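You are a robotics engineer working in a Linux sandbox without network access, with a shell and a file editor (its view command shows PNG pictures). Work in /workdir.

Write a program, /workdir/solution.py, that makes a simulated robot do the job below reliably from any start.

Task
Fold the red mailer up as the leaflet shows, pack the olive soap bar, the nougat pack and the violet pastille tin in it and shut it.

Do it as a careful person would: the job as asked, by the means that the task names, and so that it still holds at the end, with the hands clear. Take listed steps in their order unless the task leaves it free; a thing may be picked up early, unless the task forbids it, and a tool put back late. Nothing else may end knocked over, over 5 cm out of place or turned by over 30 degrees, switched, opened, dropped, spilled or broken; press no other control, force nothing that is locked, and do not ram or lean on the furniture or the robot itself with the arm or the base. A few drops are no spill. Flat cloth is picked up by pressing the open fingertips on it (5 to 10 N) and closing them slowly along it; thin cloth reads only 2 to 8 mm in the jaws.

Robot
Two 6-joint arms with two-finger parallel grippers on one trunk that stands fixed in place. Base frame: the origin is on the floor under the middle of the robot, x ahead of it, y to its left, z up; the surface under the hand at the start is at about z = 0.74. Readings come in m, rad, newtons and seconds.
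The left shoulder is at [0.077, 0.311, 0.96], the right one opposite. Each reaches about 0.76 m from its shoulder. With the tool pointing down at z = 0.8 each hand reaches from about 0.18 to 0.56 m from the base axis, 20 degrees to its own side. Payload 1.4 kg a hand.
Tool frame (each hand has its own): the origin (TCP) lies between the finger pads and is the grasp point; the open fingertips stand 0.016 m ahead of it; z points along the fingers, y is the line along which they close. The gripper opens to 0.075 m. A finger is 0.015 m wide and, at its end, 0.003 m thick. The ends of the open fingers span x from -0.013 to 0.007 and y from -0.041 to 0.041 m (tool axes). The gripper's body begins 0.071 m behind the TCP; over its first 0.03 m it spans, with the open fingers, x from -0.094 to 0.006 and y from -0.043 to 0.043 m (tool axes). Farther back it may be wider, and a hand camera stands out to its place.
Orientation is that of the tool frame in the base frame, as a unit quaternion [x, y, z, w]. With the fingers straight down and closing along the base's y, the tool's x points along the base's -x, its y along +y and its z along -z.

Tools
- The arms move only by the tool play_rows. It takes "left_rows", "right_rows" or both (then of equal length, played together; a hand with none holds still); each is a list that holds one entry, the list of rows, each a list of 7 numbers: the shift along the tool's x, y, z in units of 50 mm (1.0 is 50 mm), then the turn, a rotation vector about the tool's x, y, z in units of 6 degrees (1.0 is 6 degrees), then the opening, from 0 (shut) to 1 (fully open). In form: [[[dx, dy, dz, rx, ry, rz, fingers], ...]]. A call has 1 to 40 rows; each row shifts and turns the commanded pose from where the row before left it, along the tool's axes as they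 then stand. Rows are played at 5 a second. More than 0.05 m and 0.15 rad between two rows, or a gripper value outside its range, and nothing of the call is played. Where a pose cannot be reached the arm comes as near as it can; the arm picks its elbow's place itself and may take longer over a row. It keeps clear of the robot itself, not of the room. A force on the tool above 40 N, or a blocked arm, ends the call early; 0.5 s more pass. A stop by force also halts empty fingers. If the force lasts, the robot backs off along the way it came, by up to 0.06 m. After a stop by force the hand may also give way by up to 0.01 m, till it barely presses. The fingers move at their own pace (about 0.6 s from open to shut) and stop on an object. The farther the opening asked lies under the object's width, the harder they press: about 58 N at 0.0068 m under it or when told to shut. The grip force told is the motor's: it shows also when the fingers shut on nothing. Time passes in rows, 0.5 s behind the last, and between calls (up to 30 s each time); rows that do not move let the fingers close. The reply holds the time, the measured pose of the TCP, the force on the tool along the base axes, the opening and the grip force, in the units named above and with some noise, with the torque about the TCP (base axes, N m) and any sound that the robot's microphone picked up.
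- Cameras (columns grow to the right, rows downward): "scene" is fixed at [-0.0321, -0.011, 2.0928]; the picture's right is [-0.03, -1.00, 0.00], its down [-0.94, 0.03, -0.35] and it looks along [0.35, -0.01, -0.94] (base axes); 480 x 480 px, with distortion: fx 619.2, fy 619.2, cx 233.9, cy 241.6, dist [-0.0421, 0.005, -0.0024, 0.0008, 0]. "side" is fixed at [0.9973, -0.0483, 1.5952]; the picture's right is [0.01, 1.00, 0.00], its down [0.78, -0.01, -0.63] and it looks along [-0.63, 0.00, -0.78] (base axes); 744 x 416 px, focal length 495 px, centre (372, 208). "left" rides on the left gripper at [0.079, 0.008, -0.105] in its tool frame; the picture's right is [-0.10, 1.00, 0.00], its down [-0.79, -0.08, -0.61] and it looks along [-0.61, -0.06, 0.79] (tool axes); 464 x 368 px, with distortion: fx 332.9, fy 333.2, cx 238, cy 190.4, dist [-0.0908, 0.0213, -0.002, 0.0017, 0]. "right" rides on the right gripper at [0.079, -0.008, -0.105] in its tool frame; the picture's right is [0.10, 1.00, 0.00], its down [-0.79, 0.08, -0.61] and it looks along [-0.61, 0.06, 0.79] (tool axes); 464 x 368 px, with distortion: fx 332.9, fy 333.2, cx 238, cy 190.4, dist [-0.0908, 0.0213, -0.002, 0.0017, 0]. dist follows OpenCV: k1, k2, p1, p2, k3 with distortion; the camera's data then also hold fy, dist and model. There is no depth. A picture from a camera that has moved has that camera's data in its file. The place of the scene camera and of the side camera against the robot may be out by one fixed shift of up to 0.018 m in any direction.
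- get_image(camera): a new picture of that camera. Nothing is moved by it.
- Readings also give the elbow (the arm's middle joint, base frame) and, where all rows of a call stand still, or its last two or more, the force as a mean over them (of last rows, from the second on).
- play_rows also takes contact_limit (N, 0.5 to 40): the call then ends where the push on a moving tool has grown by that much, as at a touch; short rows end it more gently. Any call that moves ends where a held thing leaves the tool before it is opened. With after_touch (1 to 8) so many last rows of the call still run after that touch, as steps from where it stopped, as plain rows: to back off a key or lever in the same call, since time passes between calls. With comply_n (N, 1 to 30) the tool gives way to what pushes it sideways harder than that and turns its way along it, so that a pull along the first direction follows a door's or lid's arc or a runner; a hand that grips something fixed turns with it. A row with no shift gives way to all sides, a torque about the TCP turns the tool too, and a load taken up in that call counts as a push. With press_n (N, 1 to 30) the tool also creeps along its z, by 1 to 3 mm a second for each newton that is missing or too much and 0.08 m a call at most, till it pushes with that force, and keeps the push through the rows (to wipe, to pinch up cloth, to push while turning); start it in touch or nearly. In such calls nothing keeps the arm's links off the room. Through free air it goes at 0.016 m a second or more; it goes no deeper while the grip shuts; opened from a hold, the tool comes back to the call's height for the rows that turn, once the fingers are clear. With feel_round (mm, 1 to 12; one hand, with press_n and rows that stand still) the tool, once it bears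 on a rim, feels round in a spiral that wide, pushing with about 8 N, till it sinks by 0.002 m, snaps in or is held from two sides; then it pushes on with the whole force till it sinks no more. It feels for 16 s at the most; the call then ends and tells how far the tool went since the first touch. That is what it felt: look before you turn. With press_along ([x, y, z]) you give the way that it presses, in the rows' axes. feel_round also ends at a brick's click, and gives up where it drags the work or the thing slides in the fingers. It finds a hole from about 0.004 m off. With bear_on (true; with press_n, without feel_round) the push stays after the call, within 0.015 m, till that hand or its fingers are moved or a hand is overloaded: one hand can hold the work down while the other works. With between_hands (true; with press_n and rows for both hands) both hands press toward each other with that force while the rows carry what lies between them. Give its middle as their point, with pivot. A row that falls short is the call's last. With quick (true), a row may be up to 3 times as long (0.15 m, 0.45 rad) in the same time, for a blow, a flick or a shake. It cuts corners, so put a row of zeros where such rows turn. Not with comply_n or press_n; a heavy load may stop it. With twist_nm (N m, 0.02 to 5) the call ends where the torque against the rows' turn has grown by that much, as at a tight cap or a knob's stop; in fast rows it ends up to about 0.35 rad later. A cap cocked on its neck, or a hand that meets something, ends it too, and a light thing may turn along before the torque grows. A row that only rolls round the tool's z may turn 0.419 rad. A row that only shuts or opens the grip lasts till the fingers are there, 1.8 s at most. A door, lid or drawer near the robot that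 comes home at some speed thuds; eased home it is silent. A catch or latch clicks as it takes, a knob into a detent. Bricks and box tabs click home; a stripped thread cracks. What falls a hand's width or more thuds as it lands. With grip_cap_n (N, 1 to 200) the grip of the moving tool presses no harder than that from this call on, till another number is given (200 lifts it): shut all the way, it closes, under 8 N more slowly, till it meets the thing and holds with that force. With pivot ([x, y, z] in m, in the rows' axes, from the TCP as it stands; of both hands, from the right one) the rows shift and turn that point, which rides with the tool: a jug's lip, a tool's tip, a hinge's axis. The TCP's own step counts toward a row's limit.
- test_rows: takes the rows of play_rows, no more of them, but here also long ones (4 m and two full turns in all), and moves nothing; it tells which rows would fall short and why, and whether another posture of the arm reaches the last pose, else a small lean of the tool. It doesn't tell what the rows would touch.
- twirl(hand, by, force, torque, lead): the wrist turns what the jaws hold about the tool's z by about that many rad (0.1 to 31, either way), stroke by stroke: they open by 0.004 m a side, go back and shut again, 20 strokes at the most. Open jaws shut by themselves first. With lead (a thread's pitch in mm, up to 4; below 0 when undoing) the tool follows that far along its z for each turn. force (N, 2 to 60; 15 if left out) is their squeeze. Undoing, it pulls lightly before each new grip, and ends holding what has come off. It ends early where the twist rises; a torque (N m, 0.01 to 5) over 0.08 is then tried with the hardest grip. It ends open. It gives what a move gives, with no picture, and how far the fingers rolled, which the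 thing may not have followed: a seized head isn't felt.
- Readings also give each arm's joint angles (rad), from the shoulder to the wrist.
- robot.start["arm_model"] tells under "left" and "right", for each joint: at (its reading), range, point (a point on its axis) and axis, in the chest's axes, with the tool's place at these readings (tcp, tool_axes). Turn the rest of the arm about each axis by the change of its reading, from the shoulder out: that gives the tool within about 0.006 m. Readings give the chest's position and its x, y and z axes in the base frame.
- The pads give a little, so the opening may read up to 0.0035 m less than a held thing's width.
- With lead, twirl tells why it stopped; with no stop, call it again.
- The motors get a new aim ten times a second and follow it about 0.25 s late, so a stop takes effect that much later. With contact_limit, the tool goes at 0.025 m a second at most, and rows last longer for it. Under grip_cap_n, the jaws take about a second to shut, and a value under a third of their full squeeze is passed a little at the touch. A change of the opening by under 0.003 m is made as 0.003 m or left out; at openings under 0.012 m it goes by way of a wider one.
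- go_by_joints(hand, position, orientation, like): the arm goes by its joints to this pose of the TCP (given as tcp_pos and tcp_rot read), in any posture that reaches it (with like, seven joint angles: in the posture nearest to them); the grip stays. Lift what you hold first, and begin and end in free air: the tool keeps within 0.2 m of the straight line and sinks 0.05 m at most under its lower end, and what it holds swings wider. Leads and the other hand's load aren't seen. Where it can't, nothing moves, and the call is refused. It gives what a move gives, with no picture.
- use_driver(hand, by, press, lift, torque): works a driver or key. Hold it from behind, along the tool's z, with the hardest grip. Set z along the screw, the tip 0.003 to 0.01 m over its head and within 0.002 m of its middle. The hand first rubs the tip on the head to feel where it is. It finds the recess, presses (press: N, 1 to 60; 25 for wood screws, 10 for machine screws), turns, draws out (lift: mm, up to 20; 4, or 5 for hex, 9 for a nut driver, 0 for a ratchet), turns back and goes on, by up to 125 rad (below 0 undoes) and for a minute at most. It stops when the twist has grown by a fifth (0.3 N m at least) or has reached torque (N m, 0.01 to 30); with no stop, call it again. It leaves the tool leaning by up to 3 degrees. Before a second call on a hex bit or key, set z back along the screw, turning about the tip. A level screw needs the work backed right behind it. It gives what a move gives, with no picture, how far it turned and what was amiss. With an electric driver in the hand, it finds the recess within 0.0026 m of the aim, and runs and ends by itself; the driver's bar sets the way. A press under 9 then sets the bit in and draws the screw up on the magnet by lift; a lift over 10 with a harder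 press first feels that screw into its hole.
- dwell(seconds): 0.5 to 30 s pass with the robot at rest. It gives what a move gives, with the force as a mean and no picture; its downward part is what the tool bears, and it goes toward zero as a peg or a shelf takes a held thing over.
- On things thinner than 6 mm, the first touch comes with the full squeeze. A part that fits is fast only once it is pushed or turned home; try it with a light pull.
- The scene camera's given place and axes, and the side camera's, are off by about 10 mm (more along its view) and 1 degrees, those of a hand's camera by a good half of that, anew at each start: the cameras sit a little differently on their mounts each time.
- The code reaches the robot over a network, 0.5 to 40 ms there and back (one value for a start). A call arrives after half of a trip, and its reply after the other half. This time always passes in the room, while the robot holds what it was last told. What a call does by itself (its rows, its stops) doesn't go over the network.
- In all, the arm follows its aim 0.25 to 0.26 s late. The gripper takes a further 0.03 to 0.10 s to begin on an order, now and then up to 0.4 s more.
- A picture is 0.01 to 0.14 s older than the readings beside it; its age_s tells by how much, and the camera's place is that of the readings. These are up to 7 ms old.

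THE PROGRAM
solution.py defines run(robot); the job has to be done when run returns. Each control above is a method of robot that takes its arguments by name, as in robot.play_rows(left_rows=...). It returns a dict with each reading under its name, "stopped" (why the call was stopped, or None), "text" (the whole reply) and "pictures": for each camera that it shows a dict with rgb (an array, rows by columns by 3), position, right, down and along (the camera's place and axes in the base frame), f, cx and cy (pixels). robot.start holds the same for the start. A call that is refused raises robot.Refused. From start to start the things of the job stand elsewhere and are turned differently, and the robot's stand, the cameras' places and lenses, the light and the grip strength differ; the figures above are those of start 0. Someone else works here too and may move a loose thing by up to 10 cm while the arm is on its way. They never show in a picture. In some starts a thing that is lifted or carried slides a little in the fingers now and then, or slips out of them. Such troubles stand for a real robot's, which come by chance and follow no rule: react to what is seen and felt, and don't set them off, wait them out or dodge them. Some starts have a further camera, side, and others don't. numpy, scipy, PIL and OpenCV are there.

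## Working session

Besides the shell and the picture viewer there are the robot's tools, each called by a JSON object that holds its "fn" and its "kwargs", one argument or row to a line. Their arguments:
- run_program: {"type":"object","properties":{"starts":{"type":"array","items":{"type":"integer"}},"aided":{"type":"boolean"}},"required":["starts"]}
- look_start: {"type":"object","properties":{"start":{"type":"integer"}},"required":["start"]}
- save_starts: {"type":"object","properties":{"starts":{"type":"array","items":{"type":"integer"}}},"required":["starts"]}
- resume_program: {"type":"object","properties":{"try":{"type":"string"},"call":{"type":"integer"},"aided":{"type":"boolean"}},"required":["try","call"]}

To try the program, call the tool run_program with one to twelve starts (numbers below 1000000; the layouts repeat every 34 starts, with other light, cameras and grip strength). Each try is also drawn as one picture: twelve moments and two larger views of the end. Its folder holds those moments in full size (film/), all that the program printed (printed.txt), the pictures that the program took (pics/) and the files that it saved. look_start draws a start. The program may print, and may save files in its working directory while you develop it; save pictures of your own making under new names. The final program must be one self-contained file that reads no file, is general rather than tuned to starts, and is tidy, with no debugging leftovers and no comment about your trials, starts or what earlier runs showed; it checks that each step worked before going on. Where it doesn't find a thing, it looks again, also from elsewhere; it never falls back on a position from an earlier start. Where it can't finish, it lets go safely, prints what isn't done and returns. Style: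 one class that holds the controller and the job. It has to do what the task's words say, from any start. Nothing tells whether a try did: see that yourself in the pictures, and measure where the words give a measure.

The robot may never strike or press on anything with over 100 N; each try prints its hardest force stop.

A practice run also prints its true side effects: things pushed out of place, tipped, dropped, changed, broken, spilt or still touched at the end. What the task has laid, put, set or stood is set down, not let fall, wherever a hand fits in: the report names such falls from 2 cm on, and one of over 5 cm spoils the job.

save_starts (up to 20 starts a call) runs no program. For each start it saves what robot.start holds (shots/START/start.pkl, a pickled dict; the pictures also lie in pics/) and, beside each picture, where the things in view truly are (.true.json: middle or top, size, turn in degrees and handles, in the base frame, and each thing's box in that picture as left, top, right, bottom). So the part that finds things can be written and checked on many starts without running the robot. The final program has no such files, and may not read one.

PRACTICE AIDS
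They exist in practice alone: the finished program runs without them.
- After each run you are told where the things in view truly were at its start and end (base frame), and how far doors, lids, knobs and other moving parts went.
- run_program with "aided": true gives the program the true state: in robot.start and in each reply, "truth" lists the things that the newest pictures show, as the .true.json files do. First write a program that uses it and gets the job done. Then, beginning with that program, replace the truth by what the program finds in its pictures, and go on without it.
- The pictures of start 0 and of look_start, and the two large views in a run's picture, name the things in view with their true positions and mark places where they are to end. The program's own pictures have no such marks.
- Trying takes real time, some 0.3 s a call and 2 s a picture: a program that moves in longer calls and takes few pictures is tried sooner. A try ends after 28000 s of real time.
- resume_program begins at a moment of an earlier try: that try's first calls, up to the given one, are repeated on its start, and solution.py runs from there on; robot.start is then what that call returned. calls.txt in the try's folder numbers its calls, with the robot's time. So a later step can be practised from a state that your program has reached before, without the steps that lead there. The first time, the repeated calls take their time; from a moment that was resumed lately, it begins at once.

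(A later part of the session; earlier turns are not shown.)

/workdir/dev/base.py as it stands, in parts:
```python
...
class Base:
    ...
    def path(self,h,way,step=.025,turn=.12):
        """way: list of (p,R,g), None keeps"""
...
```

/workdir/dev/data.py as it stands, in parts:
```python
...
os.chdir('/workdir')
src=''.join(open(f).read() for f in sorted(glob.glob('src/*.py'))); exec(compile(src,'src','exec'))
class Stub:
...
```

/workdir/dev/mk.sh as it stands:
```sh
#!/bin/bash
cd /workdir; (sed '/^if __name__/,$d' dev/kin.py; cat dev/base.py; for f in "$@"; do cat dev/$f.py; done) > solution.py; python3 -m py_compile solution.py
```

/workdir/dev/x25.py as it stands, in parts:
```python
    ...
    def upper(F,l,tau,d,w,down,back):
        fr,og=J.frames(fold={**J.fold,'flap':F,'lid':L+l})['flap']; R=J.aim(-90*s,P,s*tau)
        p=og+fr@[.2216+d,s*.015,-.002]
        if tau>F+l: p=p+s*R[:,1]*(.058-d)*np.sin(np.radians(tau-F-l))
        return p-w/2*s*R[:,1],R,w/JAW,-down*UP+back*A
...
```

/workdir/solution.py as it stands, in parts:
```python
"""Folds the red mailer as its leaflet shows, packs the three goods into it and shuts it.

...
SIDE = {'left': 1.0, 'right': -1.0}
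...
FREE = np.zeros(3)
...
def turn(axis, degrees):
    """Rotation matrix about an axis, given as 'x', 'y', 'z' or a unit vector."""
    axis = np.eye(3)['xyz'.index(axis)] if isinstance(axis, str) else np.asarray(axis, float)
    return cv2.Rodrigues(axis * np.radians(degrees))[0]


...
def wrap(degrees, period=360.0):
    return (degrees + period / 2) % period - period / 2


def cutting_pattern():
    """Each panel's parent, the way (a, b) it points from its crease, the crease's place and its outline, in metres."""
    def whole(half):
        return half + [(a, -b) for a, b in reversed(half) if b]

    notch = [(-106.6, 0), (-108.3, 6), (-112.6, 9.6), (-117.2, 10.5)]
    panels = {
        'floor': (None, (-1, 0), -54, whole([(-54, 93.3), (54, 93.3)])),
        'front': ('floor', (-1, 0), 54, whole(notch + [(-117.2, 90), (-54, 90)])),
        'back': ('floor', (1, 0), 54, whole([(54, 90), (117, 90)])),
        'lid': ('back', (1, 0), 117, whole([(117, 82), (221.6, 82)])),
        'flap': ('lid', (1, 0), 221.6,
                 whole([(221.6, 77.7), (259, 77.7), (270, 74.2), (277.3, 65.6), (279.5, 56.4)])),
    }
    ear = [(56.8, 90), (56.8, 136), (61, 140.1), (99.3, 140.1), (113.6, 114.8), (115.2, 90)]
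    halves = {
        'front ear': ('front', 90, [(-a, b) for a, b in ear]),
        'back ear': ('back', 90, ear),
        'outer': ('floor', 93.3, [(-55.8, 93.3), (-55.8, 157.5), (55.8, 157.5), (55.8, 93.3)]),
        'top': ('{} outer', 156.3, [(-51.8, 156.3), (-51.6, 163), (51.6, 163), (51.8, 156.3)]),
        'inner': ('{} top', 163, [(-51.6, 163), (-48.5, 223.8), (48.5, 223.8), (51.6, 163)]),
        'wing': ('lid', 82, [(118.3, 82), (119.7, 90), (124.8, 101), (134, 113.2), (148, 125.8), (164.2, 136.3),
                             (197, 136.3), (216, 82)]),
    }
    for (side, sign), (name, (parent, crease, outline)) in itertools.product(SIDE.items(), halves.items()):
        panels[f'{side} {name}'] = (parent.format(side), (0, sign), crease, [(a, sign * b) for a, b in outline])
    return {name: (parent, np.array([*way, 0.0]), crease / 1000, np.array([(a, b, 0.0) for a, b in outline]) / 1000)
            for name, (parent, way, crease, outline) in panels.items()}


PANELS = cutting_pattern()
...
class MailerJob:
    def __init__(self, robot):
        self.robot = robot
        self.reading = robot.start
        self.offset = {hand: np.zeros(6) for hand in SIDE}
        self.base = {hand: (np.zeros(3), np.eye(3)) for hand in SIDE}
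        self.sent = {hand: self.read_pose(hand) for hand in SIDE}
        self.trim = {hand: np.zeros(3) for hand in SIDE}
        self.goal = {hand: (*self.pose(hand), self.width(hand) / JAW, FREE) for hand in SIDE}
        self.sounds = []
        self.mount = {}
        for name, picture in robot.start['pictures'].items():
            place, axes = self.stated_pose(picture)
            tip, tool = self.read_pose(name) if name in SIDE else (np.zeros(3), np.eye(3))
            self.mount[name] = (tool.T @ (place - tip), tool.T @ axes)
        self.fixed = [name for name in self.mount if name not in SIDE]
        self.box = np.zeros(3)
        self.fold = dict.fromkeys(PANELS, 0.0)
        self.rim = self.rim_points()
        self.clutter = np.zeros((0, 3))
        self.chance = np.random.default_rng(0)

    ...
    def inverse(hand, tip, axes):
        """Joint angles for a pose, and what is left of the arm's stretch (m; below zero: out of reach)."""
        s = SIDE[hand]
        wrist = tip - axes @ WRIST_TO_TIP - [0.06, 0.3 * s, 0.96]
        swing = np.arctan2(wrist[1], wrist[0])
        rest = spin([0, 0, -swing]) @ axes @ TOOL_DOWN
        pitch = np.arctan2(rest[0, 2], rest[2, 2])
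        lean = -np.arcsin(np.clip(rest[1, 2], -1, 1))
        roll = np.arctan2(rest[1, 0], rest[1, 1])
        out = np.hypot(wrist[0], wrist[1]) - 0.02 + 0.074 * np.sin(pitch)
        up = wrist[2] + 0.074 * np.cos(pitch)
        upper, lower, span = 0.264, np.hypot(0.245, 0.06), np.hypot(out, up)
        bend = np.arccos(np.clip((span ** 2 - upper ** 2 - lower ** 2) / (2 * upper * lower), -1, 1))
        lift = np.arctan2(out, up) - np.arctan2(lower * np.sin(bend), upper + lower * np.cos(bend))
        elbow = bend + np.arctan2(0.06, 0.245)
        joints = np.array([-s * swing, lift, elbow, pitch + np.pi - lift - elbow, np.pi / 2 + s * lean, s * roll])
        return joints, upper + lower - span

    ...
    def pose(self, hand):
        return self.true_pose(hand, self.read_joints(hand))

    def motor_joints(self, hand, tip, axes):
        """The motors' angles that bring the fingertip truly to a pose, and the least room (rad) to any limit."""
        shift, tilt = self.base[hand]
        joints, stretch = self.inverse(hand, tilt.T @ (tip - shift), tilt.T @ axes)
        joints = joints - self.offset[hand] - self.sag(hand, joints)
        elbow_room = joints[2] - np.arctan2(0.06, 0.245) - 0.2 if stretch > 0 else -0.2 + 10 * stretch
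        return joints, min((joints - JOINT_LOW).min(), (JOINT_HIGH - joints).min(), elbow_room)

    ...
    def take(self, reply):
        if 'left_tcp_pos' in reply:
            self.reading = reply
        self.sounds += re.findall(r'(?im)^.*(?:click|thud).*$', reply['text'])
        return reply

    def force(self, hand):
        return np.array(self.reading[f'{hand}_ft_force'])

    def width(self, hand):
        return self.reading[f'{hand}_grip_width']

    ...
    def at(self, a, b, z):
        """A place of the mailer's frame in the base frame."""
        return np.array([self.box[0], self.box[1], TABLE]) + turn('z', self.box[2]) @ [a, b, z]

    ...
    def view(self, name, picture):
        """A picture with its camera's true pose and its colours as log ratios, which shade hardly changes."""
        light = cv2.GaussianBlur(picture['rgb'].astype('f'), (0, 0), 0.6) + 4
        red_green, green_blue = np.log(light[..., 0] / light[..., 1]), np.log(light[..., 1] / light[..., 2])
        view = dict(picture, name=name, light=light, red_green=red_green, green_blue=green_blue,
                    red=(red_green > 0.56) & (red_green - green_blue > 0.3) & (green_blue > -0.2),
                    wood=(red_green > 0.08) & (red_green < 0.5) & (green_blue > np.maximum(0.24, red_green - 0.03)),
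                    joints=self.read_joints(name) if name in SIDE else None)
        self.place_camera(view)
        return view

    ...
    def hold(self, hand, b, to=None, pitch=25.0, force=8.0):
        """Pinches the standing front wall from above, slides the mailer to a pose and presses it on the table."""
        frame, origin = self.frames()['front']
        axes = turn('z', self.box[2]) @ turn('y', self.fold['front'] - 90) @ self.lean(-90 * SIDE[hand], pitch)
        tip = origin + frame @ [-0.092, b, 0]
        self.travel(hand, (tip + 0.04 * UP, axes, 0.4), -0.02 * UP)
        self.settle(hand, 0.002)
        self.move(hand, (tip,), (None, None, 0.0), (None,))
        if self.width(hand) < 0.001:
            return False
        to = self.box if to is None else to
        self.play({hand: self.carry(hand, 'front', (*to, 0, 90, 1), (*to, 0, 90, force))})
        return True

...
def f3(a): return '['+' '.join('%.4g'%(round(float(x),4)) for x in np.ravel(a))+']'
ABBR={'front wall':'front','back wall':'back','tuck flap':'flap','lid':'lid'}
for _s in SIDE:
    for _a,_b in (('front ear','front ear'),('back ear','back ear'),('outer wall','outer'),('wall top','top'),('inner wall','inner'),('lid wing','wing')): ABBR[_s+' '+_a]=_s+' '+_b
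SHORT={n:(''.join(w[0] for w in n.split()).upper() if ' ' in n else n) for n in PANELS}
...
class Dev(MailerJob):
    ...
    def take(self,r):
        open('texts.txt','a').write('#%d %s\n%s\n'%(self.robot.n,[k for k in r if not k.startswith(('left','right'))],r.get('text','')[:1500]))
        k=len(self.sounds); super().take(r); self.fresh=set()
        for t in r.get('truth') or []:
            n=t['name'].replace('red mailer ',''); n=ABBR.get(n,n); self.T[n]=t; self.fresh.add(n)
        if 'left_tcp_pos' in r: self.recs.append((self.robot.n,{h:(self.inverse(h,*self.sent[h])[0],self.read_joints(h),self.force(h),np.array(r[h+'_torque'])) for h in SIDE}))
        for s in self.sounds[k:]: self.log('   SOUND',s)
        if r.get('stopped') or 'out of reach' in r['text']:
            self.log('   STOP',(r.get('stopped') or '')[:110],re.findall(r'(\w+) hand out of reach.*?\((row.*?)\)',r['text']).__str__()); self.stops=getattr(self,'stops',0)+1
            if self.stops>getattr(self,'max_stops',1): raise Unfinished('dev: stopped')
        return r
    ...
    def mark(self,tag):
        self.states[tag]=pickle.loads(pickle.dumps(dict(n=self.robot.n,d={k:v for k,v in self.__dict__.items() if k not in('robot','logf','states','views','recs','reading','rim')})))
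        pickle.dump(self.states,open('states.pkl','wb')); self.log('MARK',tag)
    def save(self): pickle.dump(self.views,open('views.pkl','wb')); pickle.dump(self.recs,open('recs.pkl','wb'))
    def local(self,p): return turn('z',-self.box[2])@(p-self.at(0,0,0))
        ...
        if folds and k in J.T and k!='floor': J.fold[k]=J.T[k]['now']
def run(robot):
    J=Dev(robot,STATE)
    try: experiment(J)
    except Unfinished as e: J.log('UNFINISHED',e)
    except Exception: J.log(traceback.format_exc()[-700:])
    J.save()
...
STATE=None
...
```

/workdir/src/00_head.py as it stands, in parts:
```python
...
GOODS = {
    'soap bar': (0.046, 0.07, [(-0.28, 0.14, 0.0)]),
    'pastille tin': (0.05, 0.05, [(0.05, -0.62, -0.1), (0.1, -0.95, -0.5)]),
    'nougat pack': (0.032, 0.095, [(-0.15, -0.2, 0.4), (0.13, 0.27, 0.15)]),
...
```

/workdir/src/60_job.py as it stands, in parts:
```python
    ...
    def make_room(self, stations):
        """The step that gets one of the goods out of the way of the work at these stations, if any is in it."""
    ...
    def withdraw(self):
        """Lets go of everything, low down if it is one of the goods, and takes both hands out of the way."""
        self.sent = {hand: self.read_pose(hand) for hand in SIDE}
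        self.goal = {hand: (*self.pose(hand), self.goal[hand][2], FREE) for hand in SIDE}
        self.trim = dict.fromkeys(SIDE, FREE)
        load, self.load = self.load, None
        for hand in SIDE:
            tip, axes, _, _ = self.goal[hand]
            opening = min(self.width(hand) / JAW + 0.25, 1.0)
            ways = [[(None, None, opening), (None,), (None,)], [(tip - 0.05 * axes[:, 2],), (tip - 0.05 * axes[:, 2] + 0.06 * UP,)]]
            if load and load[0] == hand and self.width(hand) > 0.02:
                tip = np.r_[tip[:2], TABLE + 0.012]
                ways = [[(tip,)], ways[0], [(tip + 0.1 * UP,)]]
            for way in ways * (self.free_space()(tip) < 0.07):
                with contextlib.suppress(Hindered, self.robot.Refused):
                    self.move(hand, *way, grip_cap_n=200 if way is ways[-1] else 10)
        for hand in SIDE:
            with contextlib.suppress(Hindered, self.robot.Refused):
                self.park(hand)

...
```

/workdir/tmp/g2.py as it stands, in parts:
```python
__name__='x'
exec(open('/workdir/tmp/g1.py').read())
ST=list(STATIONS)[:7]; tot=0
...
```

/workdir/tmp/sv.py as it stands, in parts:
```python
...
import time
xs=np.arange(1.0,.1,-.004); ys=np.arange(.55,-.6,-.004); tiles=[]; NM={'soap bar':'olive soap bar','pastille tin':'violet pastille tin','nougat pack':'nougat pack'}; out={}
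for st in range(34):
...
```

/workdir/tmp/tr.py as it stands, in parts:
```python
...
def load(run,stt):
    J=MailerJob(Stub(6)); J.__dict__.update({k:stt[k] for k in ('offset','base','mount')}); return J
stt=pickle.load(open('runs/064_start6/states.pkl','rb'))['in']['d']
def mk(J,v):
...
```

```bash
cd /workdir; cp dev/harness.py dev/harness_old.py; cat > dev/harness.py <<'E'


# ======================= dev harness =======================
import pickle, time, os, traceback, builtins
def f3(a): return '['+' '.join('%.4g'%(round(float(x),4)) for x in np.ravel(a))+']'
ABBR={'front wall':'front','back wall':'back','tuck flap':'flap','lid':'lid','olive soap bar':'soap bar','violet pastille tin':'pastille tin'}
for _s in SIDE:
    for _a,_b in (('front ear','front ear'),('back ear','back ear'),('outer wall','outer'),('wall top','top'),('inner wall','inner'),('lid wing','wing')): ABBR[_s+' '+_a]=_s+' '+_b
SHORT={n:(''.join(w[0] for w in n.split()).upper() if ' ' in n else n) for n in PANELS}
class Abort(Exception): pass
class Counting:
    def __init__(s,robot,job,n0): s.r=robot; s.n=n0; s.start=robot.start; s.job=job
    def __getattr__(s,k):
        f=getattr(s.r,k)
        if k=='Refused': return f
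        def g(**kw):
            s.n+=1; return f(**kw)
        return g
class Dev(MailerJob):
    until=None; max_mishaps=3; spy=()
    def __init__(self,robot,state=None):
        global print
        self.logf=open('log.txt','w'); self.T={}; self.age={}; self.states={}; self.views=[]; self.fits=[]; self.shown={}; self.nstep=0; self.mishaps=0
        super().__init__(Counting(robot,self,0))
        if state: self.__dict__.update(state['d']); self.robot.n=state['n']; self.mishaps=0; self.nstep-=1
        self.take(robot.start); print=lambda *a:(builtins.print(*a),self.log('!!',*[str(x)[:170] for x in a]))
    def log(self,*a):
        self.logf.write('#%d '%self.robot.n+' '.join(f3(x) if isinstance(x,(np.ndarray,list)) else '%.4g'%x if isinstance(x,float) else str(x) for x in a)+'\n'); self.logf.flush()
    def take(self,r):
        open('texts.txt','a').write('#%d %s\n%s\n'%(self.robot.n,[k for k in r if not k.startswith(('left','right'))],r.get('text','')[:1500]))
        super().take(r)
        if r.get('pictures'):
            for t in r.get('truth') or []:
                n=t['name'].replace('red mailer ',''); n=ABBR.get(n,n); self.T[n]=t; self.age[n]=self.robot.n
        if r.get('heard'): self.log('~ SOUND',r['heard'])
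        if r.get('stopped') or 'out of reach' in r.get('text',''): self.log('~ STOP',(r.get('stopped') or '')[:110],re.findall(r'(\w+) hand out of reach.*?\((row.*?)\)',r['text']).__str__())
        if 'left_tcp_pos' in r and hasattr(self,'goal'):
            for h in SIDE:
                open('trace.txt','a').write('#%d %s at %s err %s F %s cmdF %s w %.1f\n'%(self.robot.n,h[0],f3(np.round(self.local(self.pose(h)[0])*1000)),f3(np.round(turn('z',-self.box[2])@(self.pose(h)[0]-self._goal(h)[0])*1000)),f3(np.round(turn('z',-self.box[2])@self.force(h))),f3(np.round(turn('z',-self.box[2])@self._goal(h)[3])),self.width(h)*1000)) if self.pose(h)[0][2]<.96 or abs(self.pose(h)[0][1])<.4 else 0
        return r
    def _goal(self,h): return getattr(self,'_ends',{}).get(h,self.goal[h])
    def play(self,paths,*a,**k):
        self._ends={h:(*p[-1],FREE)[:4] for h,p in paths.items()}
        try: super().play(paths,*a,**k)
        finally: self._ends={}
    def command(self,hand,tip,axes,force):
        j,m=self.motor_joints(hand,tip,axes)
        if m<0 and self.robot.n!=getattr(self,'_un',0): self._un=self.robot.n; self.log('~ UNREACH',hand,tip,m,j)
        return super().command(hand,tip,axes,force)
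    def look(self,name):
        v=super().look(name); v['n']=self.robot.n
        self.views.append(dict(n=self.robot.n,name=name,pic={k:v[k] for k in v if k not in('light','red_green','red','ground','colour','hidden')},T=dict(self.T),age=dict(self.age))); return v
    def true_box(self):
        m=self.T['red mailer']; return np.array([*m['centre'][:2],wrap(m['yaw']+90)])
    def fit_mailer(self,views,doubtful,*a,**k):
        before=(self.box.copy(),dict(self.fold)); r=super().fit_mailer(views,doubtful,*a,**k); n0=min(v['n'] for v in views)
        self.fits.append(dict(views=[v['n'] for v in views],doubtful=doubtful,before=before,after=(self.box.copy(),dict(self.fold)),T=dict(self.T),age=dict(self.age)))
        out=[]
        if 'red mailer' in self.T:
            e=self.box-self.true_box(); d=self.box-before[0]; m=self.T['red mailer']
            out.append('e(%.0f %.0f %.0f)'%(e[0]*1e3,e[1]*1e3,wrap(e[2]))*int(max(abs(e[0]+.002),abs(e[1]))>.0025 or abs(wrap(e[2]))>1.5)+' tilt%g'%m['tilt']*int(m['tilt']>1))
            for k in PANELS:
                t=self.T.get(k,{}).get('now'); fresh=self.age.get(k,0)>=n0
                if t is None or k=='floor': continue
                if fresh and (abs(t-self.shown.get(k,0))>3.5 or abs(t-self.fold[k])>9): out.append('%s=%.0f'%(SHORT[k],t)+('/%.0f'%self.fold[k])*int(abs(t-self.fold[k])>3.5)); self.shown[k]=t
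                elif not fresh and k in doubtful and len(doubtful)<6: out.append('%s=?/%.0f'%(SHORT[k],self.fold[k]))
        else: d=self.box-before[0]; out+=['%s/%.0f'%(SHORT[k],self.fold[k]) for k in doubtful if abs(self.fold[k])>5]
        self.log('= B(%.0f %.0f %.0f)'%(self.box[0]*1e3,self.box[1]*1e3,wrap(self.box[2])),'d(%.0f %.0f %.0f)'%(d[0]*1e3,d[1]*1e3,wrap(d[2]))*int(max(abs(d[:2]))>.005 or abs(wrap(d[2]))>3),*filter(None,out)); return r
    def spot(self,name,views,*a,**k):
        p=super().spot(name,views,*a,**k); t=self.T.get(name)
        if p is None: self.log('o',name[:4],'unseen',''.join(v['name'][0] for v in views))
        elif t:
            e=(p[:2]-t['centre'][:2])*1e3; ey=wrap(p[2]-t['yaw']-90,180)*('tin' not in name); inbox=np.abs(self.local(np.array(t['centre']))[:2]).max()<.09
            if max(abs(e))>(9 if len(views)>1 else 4) or abs(ey)>8 or inbox: self.log('o',name[:4],''.join(v['name'][0] for v in views),'e(%.0f %.0f %.0f)'%(*e,ey),*(['in',np.round(self.local(np.array(t['centre']))*1e3),'%.0f'%wrap(t['yaw']+90-self.box[2],180),'t%g'%t['tilt']]*int(inbox)))
        return p
    def mark(self,tag):
        self.states[tag]=pickle.loads(pickle.dumps(dict(n=self.robot.n,d={k:v for k,v in self.__dict__.items() if k not in('robot','logf','states','views','fits','reading','rim','until','max_mishaps','spy')})))
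        pickle.dump(self.states,open('states.pkl','wb'))
    def next_step(self):
        s=super().next_step(); self.nstep+=1; self.mark(str(self.nstep)); self.save()
        what=s and (s[1] and (self.make_room(s[1]) or s) or s)[0]; self.log('>',self.nstep,(what or 'END').replace('the ',''))
        if self.until and what and re.search(self.until,what): raise Abort('until')
        return s
    def recover(self):
        self.mishaps+=1
        for c in self.fixed: self.look(c)
        if self.mishaps>self.max_mishaps: raise Abort('mishaps')
        super().recover()
    def save(self): pickle.dump(self.views,open('views.pkl','wb')); pickle.dump(self.fits,open('fits.pkl','wb'))
    def local(self,p): return turn('z',-self.box[2])@(p-self.at(0,0,0))
    def st(self,tag,h):
        p,R=self.pose(h); self.log(tag,h[0],'at',np.round(self.local(p)*1000,1),'err',np.round(turn('z',-self.box[2])@(p-self.goal[h][0])*1000,1),'F',np.round(turn('z',-self.box[2])@self.force(h),0),'w',self.width(h)*1000)
    def see(self,tag='',*cams):
        n=self.robot.n
        for c in cams or ('side',): self.look(c)
        m=self.T.get('red mailer')
        if m: self.log('  see',tag,'M',np.round(self.local(np.array(m['centre']))*1e3),'%.0f'%wrap(m['yaw']+90-self.box[2]),'t%g'%m['tilt'],*['%s=%.0f'%(SHORT[k],t['now']) for k,t in self.T.items() if k in SHORT and self.age[k]>n and abs(t['now']-self.shown.get(k,0))>2 and self.shown.update({k:t['now']}) is None])
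def run(robot):
    J=Dev(robot,STATE); t0=time.time()
    try: experiment(J)
    except Abort as e: J.log('ABORT',e)
    except Exception: J.log(traceback.format_exc()[-700:])
    J.log('clock',J.reading.get('clock'),'real %.0f cpu %.0f'%(time.time()-t0,time.process_time())); J.save()
E
cat > dev/full.py <<'E'
def experiment(J):
    J.until=UNTIL; J.do()
E
cat > dev/mk.py <<'E'
#!/usr/bin/env python3
# mk.py EXP[:UNTIL] [RUN TAG]  -> solution.py = src + harness + dev/EXP.py, with the state marked TAG in RUN embedded
import sys,glob,pickle,base64,os
os.chdir('/workdir')
src=''.join(open(f).read() for f in sorted(glob.glob('src/*.py')))
if sys.argv[1]!='final':
    st='None'; exp,_,until=sys.argv[1].partition(':')
    if len(sys.argv)>2:
        run=sorted(glob.glob('runs/*'+sys.argv[2]))[-1]; s=pickle.load(open(run+'/states.pkl','rb'))[sys.argv[3]]
        st='pickle.loads(__import__("base64").b64decode(%r))'%base64.b64encode(pickle.dumps(s)); print('resume',os.path.basename(run),'call',s['n'])
    src=src[:src.index('def run(robot)')]+open('dev/harness.py').read()+'STATE='+st+'\nUNTIL=%r\n'%(until or None)+open('dev/'+exp+'.py').read()
open('solution.py','w').write(src); compile(src,'solution.py','exec')
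E
cat > dev/lg <<'E'
#!/usr/bin/env python3
# lg [RUN] [start] [fromstep]: compact logs, one line per step
import sys,glob,re,os
os.chdir('/workdir'); a=sys.argv[1:]; run=a[0] if a and a[0]!='.' else sorted(os.listdir('runs'))[-1][:3]
for d in sorted(glob.glob(f'runs/{run}_*')):
    if len(a)>1 and a[1]!='.' and d.split('start')[-1] not in a[1].split(','): continue
    t=open(d+'/log.txt').read(); t=re.sub(r'\n#\d+ (?![>!])',' | ',t); t=re.sub(r'(?<![\d])0\.','.',t); t=re.sub(' +',' ',t).replace('> ','')
    L=t.strip().split('\n')
    if len(a)>2: L=L[next((i for i,l in enumerate(L) if re.search(a[2],l)),len(L)-1):]
    print('==',d[5:]); print('\n'.join(l for l in L if not re.fullmatch(r'#\d+ \d+ finding [a-z ]+',l)))
E
chmod +x dev/lg; python3 dev/mk.py "full:raising the back"; python3 -m pyflakes solution.py 2>/dev/null | head
```

```text
(no output)
```

{"fn": "run_program", "kwargs": {
  "starts": [6,2,14,18],
  "aided": true
}}

```text
start 6: the program ran to its end; ended at 204 s after 104 calls; force stops 0; side effects: none; picture: runs/066_start6/film.png
truly, at the start (base frame, m): red mailer middle [0.417, -0.08, 0.741], turned -90.0 degrees; olive soap bar middle [0.566, 0.16, 0.748], turned -23.0 degrees; red mailer inside top [0.421, -0.08, 0.743], turned -90.0 degrees; nougat pack middle [0.536, -0.344, 0.748], turned -64.0 degrees; violet pastille tin middle [0.382, 0.238, 0.748], turned -32.0 degrees; red mailer right front ear middle [0.333, -0.194, 0.741], turned to -0.0 degrees (shut 90.0, open 0.0); red mailer front wall middle [0.332, -0.08, 0.741], turned to 0.0 degrees (shut 90.0, open 0.0); red mailer left front ear middle [0.333, 0.034, 0.741], turned to -0.0 degrees (shut 90.0, open 0.0); red mailer right outer wall middle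 [0.417, -0.205, 0.741], turned to -0.0 degrees (shut 90.0, open 0.0); red mailer right wall top middle [0.417, -0.24, 0.741], turned to 0.0 degrees (shut 90.0, open 0.0); red mailer left wall top middle [0.417, 0.08, 0.741], turned to 0.0 degrees (shut 90.0, open 0.0); red mailer left inner wall middle [0.417, 0.114, 0.741], turned to 0.0 degrees (shut 90.0, open 0.0); red mailer left outer wall middle [0.417, 0.045, 0.741], turned to -0.0 degrees (shut 90.0, open 0.0); red mailer right inner wall middle [0.417, -0.274, 0.741], turned to 0.0 degrees (shut 90.0, open 0.0); red mailer right back ear middle [0.501, -0.194, 0.741], turned to 0.0 degrees (shut 90.0, open 0.0); red mailer back wall middle [0.503, -0.08, 0.741], turned to -0.0 degrees (shut 90.0, open 0.0)
truly, at the end (base frame, m): red mailer middle [0.414, 0.004, 0.741], turned -165.0 degrees; olive soap bar middle [0.485, 0.25, 0.748], turned -90.0 degrees; red mailer inside top [0.415, 0.001, 0.743], turned -165.0 degrees; nougat pack middle [0.536, -0.344, 0.748], turned -64.0 degrees; violet pastille tin middle [0.382, 0.238, 0.748], turned -32.0 degrees; small tower leg middle [0.299, -0.414, 0.766], turned -90.0 degrees; small tower leg middle [0.305, -0.483, 0.766], turned 90.0 degrees; tower arch middle [0.368, -0.435, 0.762], turned -90.0 degrees; small tower leg middle [0.299, -0.546, 0.766], turned 0.0 degrees; tower arch middle [0.368, -0.52, 0.762], turned -90.0 degrees; tower arch middle [0.42, -0.435, 0.762], turned -90.0 degrees; small tower leg middle [0.299, -0.603, 0.766], turned -90.0 degrees; tower arch middle [0.42, -0.52, 0.762], turned -90.0 degrees; large tower leg middle [0.497, -0.431, 0.773], turned 180.0 degrees; large tower leg middle [0.487, -0.517, 0.773], turned -90.0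 degrees; narrow tower shaft middle [0.34, -0.66, 0.761], turned -90.0 degrees
truly, parts that move: red mailer right front ear turns from 90 (shut) to 0 (open) degrees: -0 at the start, -20.8 to -0 on the way, -8.2 at the end; red mailer front wall turns from 90 (shut) to 0 (open) degrees: 0 at the start, -2.2 to 145.6 on the way, 85.5 at the end; red mailer left front ear turns from 90 (shut) to 0 (open) degrees: -0 at the start, -20.8 to -0 on the way, -8.2 at the end; red mailer right outer wall turns from 90 (shut) to 0 (open) degrees: -0 at the start, -0 to 0.7 on the way, 0.1 at the end; red mailer right wall top turns from 90 (shut) to 0 (open) degrees: 0 at the start, 0 to 0 on the way, -0 at the end; red mailer left wall top turns from 90 (shut) to 0 (open) degrees: 0 at the start, 0 to 0.1 on the way, 0.1 at the end; red mailer left inner wall turns from 90 (shut) to 0 (open) degrees: 0 at the start, 0 to 0 on the way, 0 at the end; red mailer left outer wall turns from 90 (shut) to 0 (open) degrees: -0 at the start, -0 to 0.8 on the way, 0.6 at the end

start 2: the program ran to its end; ended at 261 s after 145 calls; force stops 0; side effects: none; picture: runs/066_start2/film.png
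truly, at the start (base frame, m): red mailer middle [0.31, -0.009, 0.741], turned -108.0 degrees; olive soap bar middle [0.616, 0.095, 0.748], turned 0.0 degrees; red mailer inside top [0.313, -0.01, 0.743], turned -108.0 degrees; nougat pack middle [0.494, -0.346, 0.748], turned 44.0 degrees; violet pastille tin middle [0.473, 0.099, 0.748], turned -156.0 degrees; red mailer right outer wall middle [0.271, -0.128, 0.741], turned to -0.0 degrees (shut 90.0, open 0.0); red mailer right back ear middle [0.354, -0.143, 0.741], turned to 0.0 degrees (shut 90.0, open 0.0); red mailer right wall top middle [0.26, -0.161, 0.741], turned to 0.0 degrees (shut 90.0, open 0.0); red mailer right inner wall middle [0.25, -0.193, 0.741], turned to 0.0 degrees (shut 90.0, open 0.0); red mailer right front ear middle [0.194, -0.091, 0.741], turned to -0.0 degrees (shut 90.0, open 0.0); red mailer back wall middle [0.391, -0.035, 0.741], turned to -0.0 degrees (shut 90.0, open 0.0); red mailer right lid wing middle [0.438, -0.161, 0.741], turned to 0.0 degrees (shut 90.0, open 0.0); red mailer front wall middle [0.229, 0.018, 0.741], turned to 0.0 degrees (shut 90.0, open 0.0); red mailer lid middle [0.471, -0.061, 0.741], turned to -0.0 degrees (shut 90.0, open 0.0); red mailer left back ear middle [0.425, 0.073, 0.741], turned to 0.0 degrees (shut 90.0, open 0.0); red mailer tuck flap middle [0.547, -0.086, 0.741], turned to -0.0 degrees (shut 90.0, open 0.0)
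truly, at the end (base frame, m): red mailer middle [0.42, -0.029, 0.741], turned -165.0 degrees; olive soap bar middle [0.587, 0.187, 0.748], turned 63.0 degrees; red mailer inside top [0.421, -0.032, 0.743], turned -165.0 degrees; nougat pack middle [0.485, -0.359, 0.748], turned 109.0 degrees; violet pastille tin middle [0.267, 0.204, 0.749], turned 160.0 degrees; small tower leg middle [0.249, -0.464, 0.766], turned -90.0 degrees; tower arch middle [0.318, -0.485, 0.762], turned -90.0 degrees; small tower leg middle [0.255, -0.533, 0.766], turned 90.0 degrees; tower arch middle [0.37, -0.485, 0.762], turned -90.0 degrees; tower arch middle [0.318, -0.57, 0.762], turned -90.0 degrees; small tower leg middle [0.249, -0.596, 0.766], turned 0.0 degrees; tower arch middle [0.37, -0.57, 0.762], turned -90.0 degrees; large tower leg middle [0.447, -0.481, 0.773], turned 180.0 degrees; small tower leg middle [0.249, -0.653, 0.766], turned -90.0 degrees; large tower leg middle [0.437, -0.567, 0.773], turned -90.0 degrees; red mailer right lid wing middle [0.356, -0.196, 0.813], turned to 0.0 degrees (shut 90.0, open 0.0)
truly, parts that move: red mailer right outer wall turns from 90 (shut) to 0 (open) degrees: -0 at the start, -0 to 0.9 on the way, 0 at the end; red mailer right back ear turns from 90 (shut) to 0 (open) degrees: 0 at the start, 0 to 0.1 on the way, 0 at the end; red mailer right wall top turns from 90 (shut) to 0 (open) degrees: 0 at the start, -0.1 to 0 on the way, -0.1 at the end; red mailer right inner wall turns from 90 (shut) to 0 (open) degrees: 0 at the start, 0 to 0 on the way, 0 at the end; red mailer right front ear turns from 90 (shut) to 0 (open) degrees: -0 at the start, -16.9 to -0 on the way, -5 at the end; red mailer back wall turns from 90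 (shut) to 0 (open) degrees: -0 at the start, -0 to 95.9 on the way, 38.7 at the end; red mailer right lid wing turns from 90 (shut) to 0 (open) degrees: 0 at the start, 0 to 0.1 on the way, 0 at the end; red mailer front wall turns from 90 (shut) to 0 (open) degrees: 0 at the start, -1 to 144.1 on the way, 84.8 at the end

start 14: the program ran to its end; ended at 83 s after 48 calls; force stops 0; side effects: olive soap bar was let fall 3 cm into its place; picture: runs/066_start14/film.png
truly, at the start (base frame, m): red mailer middle [0.531, -0.176, 0.741], turned 76.0 degrees; olive soap bar middle [0.439, 0.082, 0.748], turned 155.0 degrees; red mailer inside top [0.527, -0.175, 0.743], turned 76.0 degrees; nougat pack middle [0.414, -0.389, 0.748], turned 52.0 degrees; violet pastille tin middle [0.537, 0.171, 0.748], turned 47.0 degrees; red mailer left lid wing middle [0.341, -0.238, 0.741], turned to 0.0 degrees (shut 90.0, open 0.0); red mailer lid middle [0.366, -0.136, 0.741], turned to -0.0 degrees (shut 90.0, open 0.0); red mailer left back ear middle [0.423, -0.267, 0.741], turned to 0.0 degrees (shut 90.0, open 0.0); red mailer tuck flap middle [0.288, -0.117, 0.741], turned to -0.0 degrees (shut 90.0, open 0.0); red mailer back wall middle [0.448, -0.156, 0.741], turned to -0.0 degrees (shut 90.0, open 0.0); red mailer left outer wall middle [0.502, -0.298, 0.741], turned to -0.0 degrees (shut 90.0, open 0.0); red mailer right lid wing middle [0.391, -0.034, 0.741], turned to 0.0 degrees (shut 90.0, open 0.0); red mailer left wall top middle [0.493, -0.331, 0.741], turned to 0.0 degrees (shut 90.0, open 0.0); red mailer left inner wall middle [0.485, -0.365, 0.741], turned to 0.0 degrees (shut 90.0, open 0.0); red mailer right back ear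 middle [0.476, -0.046, 0.741], turned to 0.0 degrees (shut 90.0, open 0.0); small tower leg middle [0.349, -0.464, 0.766], turned -90.0 degrees
truly, at the end (base frame, m): red mailer middle [0.531, -0.176, 0.741], turned 76.0 degrees; olive soap bar middle [0.485, 0.052, 0.748], turned 136.0 degrees; red mailer inside top [0.527, -0.175, 0.743], turned 76.0 degrees; nougat pack middle [0.414, -0.389, 0.748], turned 52.0 degrees; violet pastille tin middle [0.537, 0.171, 0.748], turned 47.0 degrees; red mailer right outer wall middle [0.56, -0.055, 0.741], turned to -0.0 degrees (shut 90.0, open 0.0); red mailer right wall top middle [0.569, -0.021, 0.741], turned to 0.0 degrees (shut 90.0, open 0.0); red mailer right front ear middle [0.64, -0.085, 0.741], turned to -0.0 degrees (shut 90.0, open 0.0); red mailer right inner wall middle [0.577, 0.013, 0.741], turned to 0.0 degrees (shut 90.0, open 0.0); red mailer right back ear middle [0.476, -0.046, 0.741], turned to 0.0 degrees (shut 90.0, open 0.0); red mailer front wall middle [0.614, -0.196, 0.741], turned to 0.0 degrees (shut 90.0, open 0.0); red mailer back wall middle [0.448, -0.156, 0.741], turned to -0.0 degrees (shut 90.0, open 0.0); red mailer right lid wing middle [0.391, -0.034, 0.741], turned to 0.0 degrees (shut 90.0, open 0.0); red mailer lid middle [0.366, -0.136, 0.741], turned to -0.0 degrees (shut 90.0, open 0.0); red mailer left front ear middle [0.586, -0.306, 0.741], turned to -0.0 degrees (shut 90.0, open 0.0); red mailer left outer wall middle [0.502, -0.298, 0.741], turned to -0.0 degrees (shut 90.0, open 0.0)
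truly, parts that move: red mailer left lid wing turns from 90 (shut) to 0 (open) degrees: 0 at the start, 0 to 0 on the way, 0 at the end; red mailer lid turns from 90 (shut) to 0 (open) degrees: -0 at the start, -0 to -0 on the way, -0 at the end; red mailer left back ear turns from 90 (shut) to 0 (open) degrees: 0 at the start, 0 to 0 on the way, 0 at the end; red mailer tuck flap turns from 90 (shut) to 0 (open) degrees: -0 at the start, -0 to -0 on the way, -0 at the end; red mailer back wall turns from 90 (shut) to 0 (open) degrees: -0 at the start, -0 to -0 on the way, -0 at the end; red mailer left outer wall turns from 90 (shut) to 0 (open) degrees: -0 at the start, -0 to -0 on the way, -0 at the end; red mailer right lid wing turns from 90 (shut) to 0 (open) degrees: 0 at the start, 0 to 0 on the way, 0 at the end; red mailer left wall top turns from 90 (shut) to 0 (open) degrees: 0 at the start, 0 to 0 on the way, 0 at the end
While moving the soap bar aside: stopped in row 6 (right hand): the held thing left the tool; the commanded pose is now the measured one

start 18: the program ran to its end; ended at 178 s after 81 calls; force stops 0; side effects: none; picture: runs/066_start18/film.png
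truly, at the start (base frame, m): red mailer middle [0.465, 0.078, 0.741], turned -95.0 degrees; olive soap bar middle [0.739, 0.255, 0.748], turned -54.0 degrees; red mailer inside top [0.469, 0.078, 0.743], turned -95.0 degrees; nougat pack middle [0.687, -0.244, 0.748], turned -126.0 degrees; violet pastille tin middle [0.607, 0.303, 0.748], turned 111.0 degrees; red mailer right front ear middle [0.371, -0.027, 0.741], turned to -0.0 degrees (shut 90.0, open 0.0); red mailer left front ear middle [0.392, 0.199, 0.741], turned to -0.0 degrees (shut 90.0, open 0.0); red mailer left inner wall middle [0.483, 0.272, 0.741], turned to 0.0 degrees (shut 90.0, open 0.0); red mailer left wall top middle [0.48, 0.238, 0.741], turned to 0.0 degrees (shut 90.0, open 0.0); red mailer right inner wall middle [0.448, -0.115, 0.741], turned to 0.0 degrees (shut 90.0, open 0.0); red mailer right wall top middle [0.451, -0.081, 0.741], turned to 0.0 degrees (shut 90.0, open 0.0); red mailer left outer wall middle [0.477, 0.203, 0.741], turned to -0.0 degrees (shut 90.0, open 0.0); red mailer right outer wall middle [0.454, -0.046, 0.741], turned to -0.0 degrees (shut 90.0, open 0.0); red mailer front wall middle [0.38, 0.086, 0.741], turned to -0.0 degrees (shut 90.0, open 0.0); red mailer left back ear middle [0.559, 0.184, 0.741], turned to 0.0 degrees (shut 90.0, open 0.0); red mailer right back ear middle [0.539, -0.043, 0.741], turned to 0.0 degrees (shut 90.0, open 0.0)
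truly, at the end (base frame, m): red mailer middle [0.449, 0.089, 0.741], turned -166.0 degrees; olive soap bar middle [0.739, 0.255, 0.748], turned -54.0 degrees; red mailer inside top [0.45, 0.085, 0.743], turned -166.0 degrees; nougat pack middle [0.687, -0.244, 0.748], turned -126.0 degrees; violet pastille tin middle [0.607, 0.303, 0.748], turned 111.0 degrees; small tower leg middle [0.449, -0.446, 0.766], turned 0.0 degrees; small tower leg middle [0.449, -0.503, 0.766], turned -90.0 degrees; small tower leg middle [0.455, -0.383, 0.766], turned 90.0 degrees; small tower leg middle [0.449, -0.314, 0.766], turned -90.0 degrees; tower arch middle [0.518, -0.42, 0.762], turned -90.0 degrees; narrow tower shaft middle [0.49, -0.56, 0.761], turned -90.0 degrees; tower arch middle [0.518, -0.335, 0.762], turned -90.0 degrees; tower arch middle [0.57, -0.42, 0.762], turned -90.0 degrees; red mailer right front ear middle [0.324, 0.118, 0.771], turned to -8.9 degrees (shut 90.0, open 0.0); tower arch middle [0.57, -0.335, 0.762], turned -90.0 degrees; red mailer front wall middle [0.435, 0.143, 0.773], turned to 85.8 degrees (shut 90.0, open 0.0)
truly, parts that move: red mailer right front ear turns from 90 (shut) to 0 (open) degrees: -0 at the start, -21.4 to -0 on the way, -8.9 at the end; red mailer left front ear turns from 90 (shut) to 0 (open) degrees: -0 at the start, -21.4 to -0 on the way, -8.9 at the end; red mailer left inner wall turns from 90 (shut) to 0 (open) degrees: 0 at the start, 0 to 0 on the way, -0 at the end; red mailer left wall top turns from 90 (shut) to 0 (open) degrees: 0 at the start, 0 to 0 on the way, 0 at the end; red mailer right inner wall turns from 90 (shut) to 0 (open) degrees: 0 at the start, 0 to 0 on the way, -0 at the end; red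 mailer right wall top turns from 90 (shut) to 0 (open) degrees: 0 at the start, 0 to 0 on the way, -0 at the end; red mailer left outer wall turns from 90 (shut) to 0 (open) degrees: -0 at the start, -0 to 0.7 on the way, 0.5 at the end; red mailer right outer wall turns from 90 (shut) to 0 (open) degrees: -0 at the start, -2.1 to 0.4 on the way, -1.7 at the end
```

```bash
cd /workdir; dev/lg; tail -22 runs/066_start14/trace.txt; grep -A3 '^#4[1-3]' runs/066_start14/texts.txt | cut -c1-300 | tail -12
```

```text
== 066_start14
#36 5 moving soap bar aside | o soap r e(-4 0 0) | ~ STOP stopped in row 6 (right hand): the held thing left the tool; the commanded pose is now the measured one []
#46 !! While moving the soap bar aside: stopped in row 6 (right hand): the held thing left the tool; the commanded pose is now the measured one | ccurred:

Traceback (most recent call last):
 File "solution.py", line 1919, in run
 try: experiment(J)
 ~~~~~~~~~~^^^
 File "solution.py", line 1926, in experiment
 J.until=UNTIL; J.do()
 ~~~~^^
 File "solution.py", line 1815, in do
 self.recover()
 ~~~~~~~~~~~~^^
 File "solution.py", line 1907, in recover
 super().recover()
 ~~~~~~~~~~~~~~~^^
 File "solution.py", line 1794, in recover
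 self.withdraw()
 ~~~~~~~~~~~~~^^
 File "solution.py", line 1785, in withdraw
 for way in ways * (self.free_space()(tip) < .07):
 ~~~~~^~~~~~~~~~~~~~~~~~~~~~~~~~~~~~~~~
TypeError: can't multiply sequence by non-int of type 'numpy.bool'
 | clock 83.2 real 86 cpu 17
== 066_start18
#36 5 turning blank | = B(441 98 -43) d(-1 -2 19)
#48 6 turning blank | = B(443 99 -57) d(1 -1 5)
#59 7 raising front wall | = B(447 90 -76) d(5 -10 -1) front=86 back=?/45 RFE=-9/-0
#81 8 raising back wall | ABORT until | clock 178.1 real 213 cpu 18
== 066_start2
#36 5 moving soap bar aside | o soap l e(-6 5 3)
#60 6 moving pastille tin aside
#80 7 moving nougat pack aside
#102 8 turning blank | = B(377 -31 -47) d(-33 5 15)
#113 9 turning blank | = B(395 -36 -55) d(-15 0 7)
#124 10 raising front wall | = B(419 -30 -75) d(9 -15 -0) front=?/85 back=?/38
#145 11 raising back wall | ABORT until | clock 260.9 real 307 cpu 23
== 066_start6
#36 5 moving soap bar aside
#59 6 turning blank | = B(399 -2 -47) d(-11 -16 15)
#69 7 turning blank | = B(404 11 -56) d(-6 -3 6)
#79 8 raising front wall | = B(413 4 -75) d(3 -10 -0) front=?/85 back=?/39
#104 9 raising back wall | ABORT until | clock 204 real 243 cpu 19
#0 l at [289 415 191] err [0 0 0] F [-1 0 -0] cmdF [0 0 0] w 75.0
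#0 r at [325 -220 194] err [0 0 0] F [-0 0 -1] cmdF [0 0 0] w 75.0
#1 r at [325 -220 194] err [0 0 0] F [1 -1 0] cmdF [0 0 0] w 75.0
#5 l at [213 -15 121] err [1 3 2] F [-1 -0 1] cmdF [0 0 0] w 75.0
#7 l at [137 -85 129] err [1 0 -3] F [-1 1 -1] cmdF [0 0 0] w 75.0
#9 l at [120 -97 135] err [-0 1 3] F [3 -0 1] cmdF [0 0 0] w 75.0
#11 l at [190 5 134] err [2 2 -3] F [-2 1 0] cmdF [0 0 0] w 75.0
#13 l at [140 -4 166] err [-1 -0 1] F [-0 0 1] cmdF [0 0 0] w 75.0
#15 l at [116 -86 139] err [-1 -0 -2] F [-1 1 -0] cmdF [0 0 0] w 75.0
#18 r at [200 -61 122] err [1 0 1] F [-0 0 1] cmdF [0 0 0] w 75.0
#20 r at [161 46 154] err [-0 0 -2] F [-2 -0 0] cmdF [0 0 0] w 75.0
#22 r at [203 -24 127] err [0 0 -1] F [-1 -0 0] cmdF [0 0 0] w 75.0
#24 r at [85 119 135] err [1 0 1] F [2 -0 -1] cmdF [0 0 0] w 75.0
#26 r at [144 68 152] err [-0 -0 -0] F [-0 -1 0] cmdF [0 0 0] w 75.0
#28 r at [21 -32 172] err [1 2 0] F [1 2 0] cmdF [0 0 0] w 75.0
#39 r at [161 -188 58] err [1 -0 3] F [1 1 -0] cmdF [0 0 0] w 75.0
#41 r at [155 -213 36] err [0 0 1] F [1 2 1] cmdF [0 0 0] w 72.0
#42 r at [155 -213 35] err [0 -0 -0] F [0 3 1] cmdF [0 0 0] w 72.0
#43 r at [153 -226 9] err [1 2 -0] F [2 3 1] cmdF [0 0 0] w 72.0
#44 r at [151 -226 9] err [-0 1 0] F [1 3 1] cmdF [0 0 0] w 45.8
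#45 r at [153 -224 35] err [1 4 -9] F [1 0 -3] cmdF [0 0 0] w 45.8
#46 r at [-17 -125 46] err [164 -300 2] F [6 5 0] cmdF [0 0 0] w 14.1
left_tcp_pos: [0.2575, 0.4383, 0.984]
left_tcp_rot: [-0.024, 1.0, -0.016, -0.012]
--
#42 ['stopped', 'text', 'clock', 'chest position', 'chest axes', 'truth', 'pictures']
clock: 74.9
left_tcp_pos: [0.2575, 0.4383, 0.984]
left_tcp_rot: [-0.024, 1.0, -0.016, -0.012]
--
#43 ['stopped', 'text', 'clock', 'chest position', 'chest axes', 'truth', 'pictures']
clock: 76.0
left_tcp_pos: [0.2575, 0.4383, 0.984]
left_tcp_rot: [-0.024, 1.0, -0.016, -0.012]
```

```bash
cd /workdir; sed -i 's/for way in ways \* (self.free_space()(tip) < 0.07):/for way in ways if self.free_space()(tip) < 0.07 else []:/' src/60_job.py; python3 dev/mk.py full
```

```text
(no output)
```

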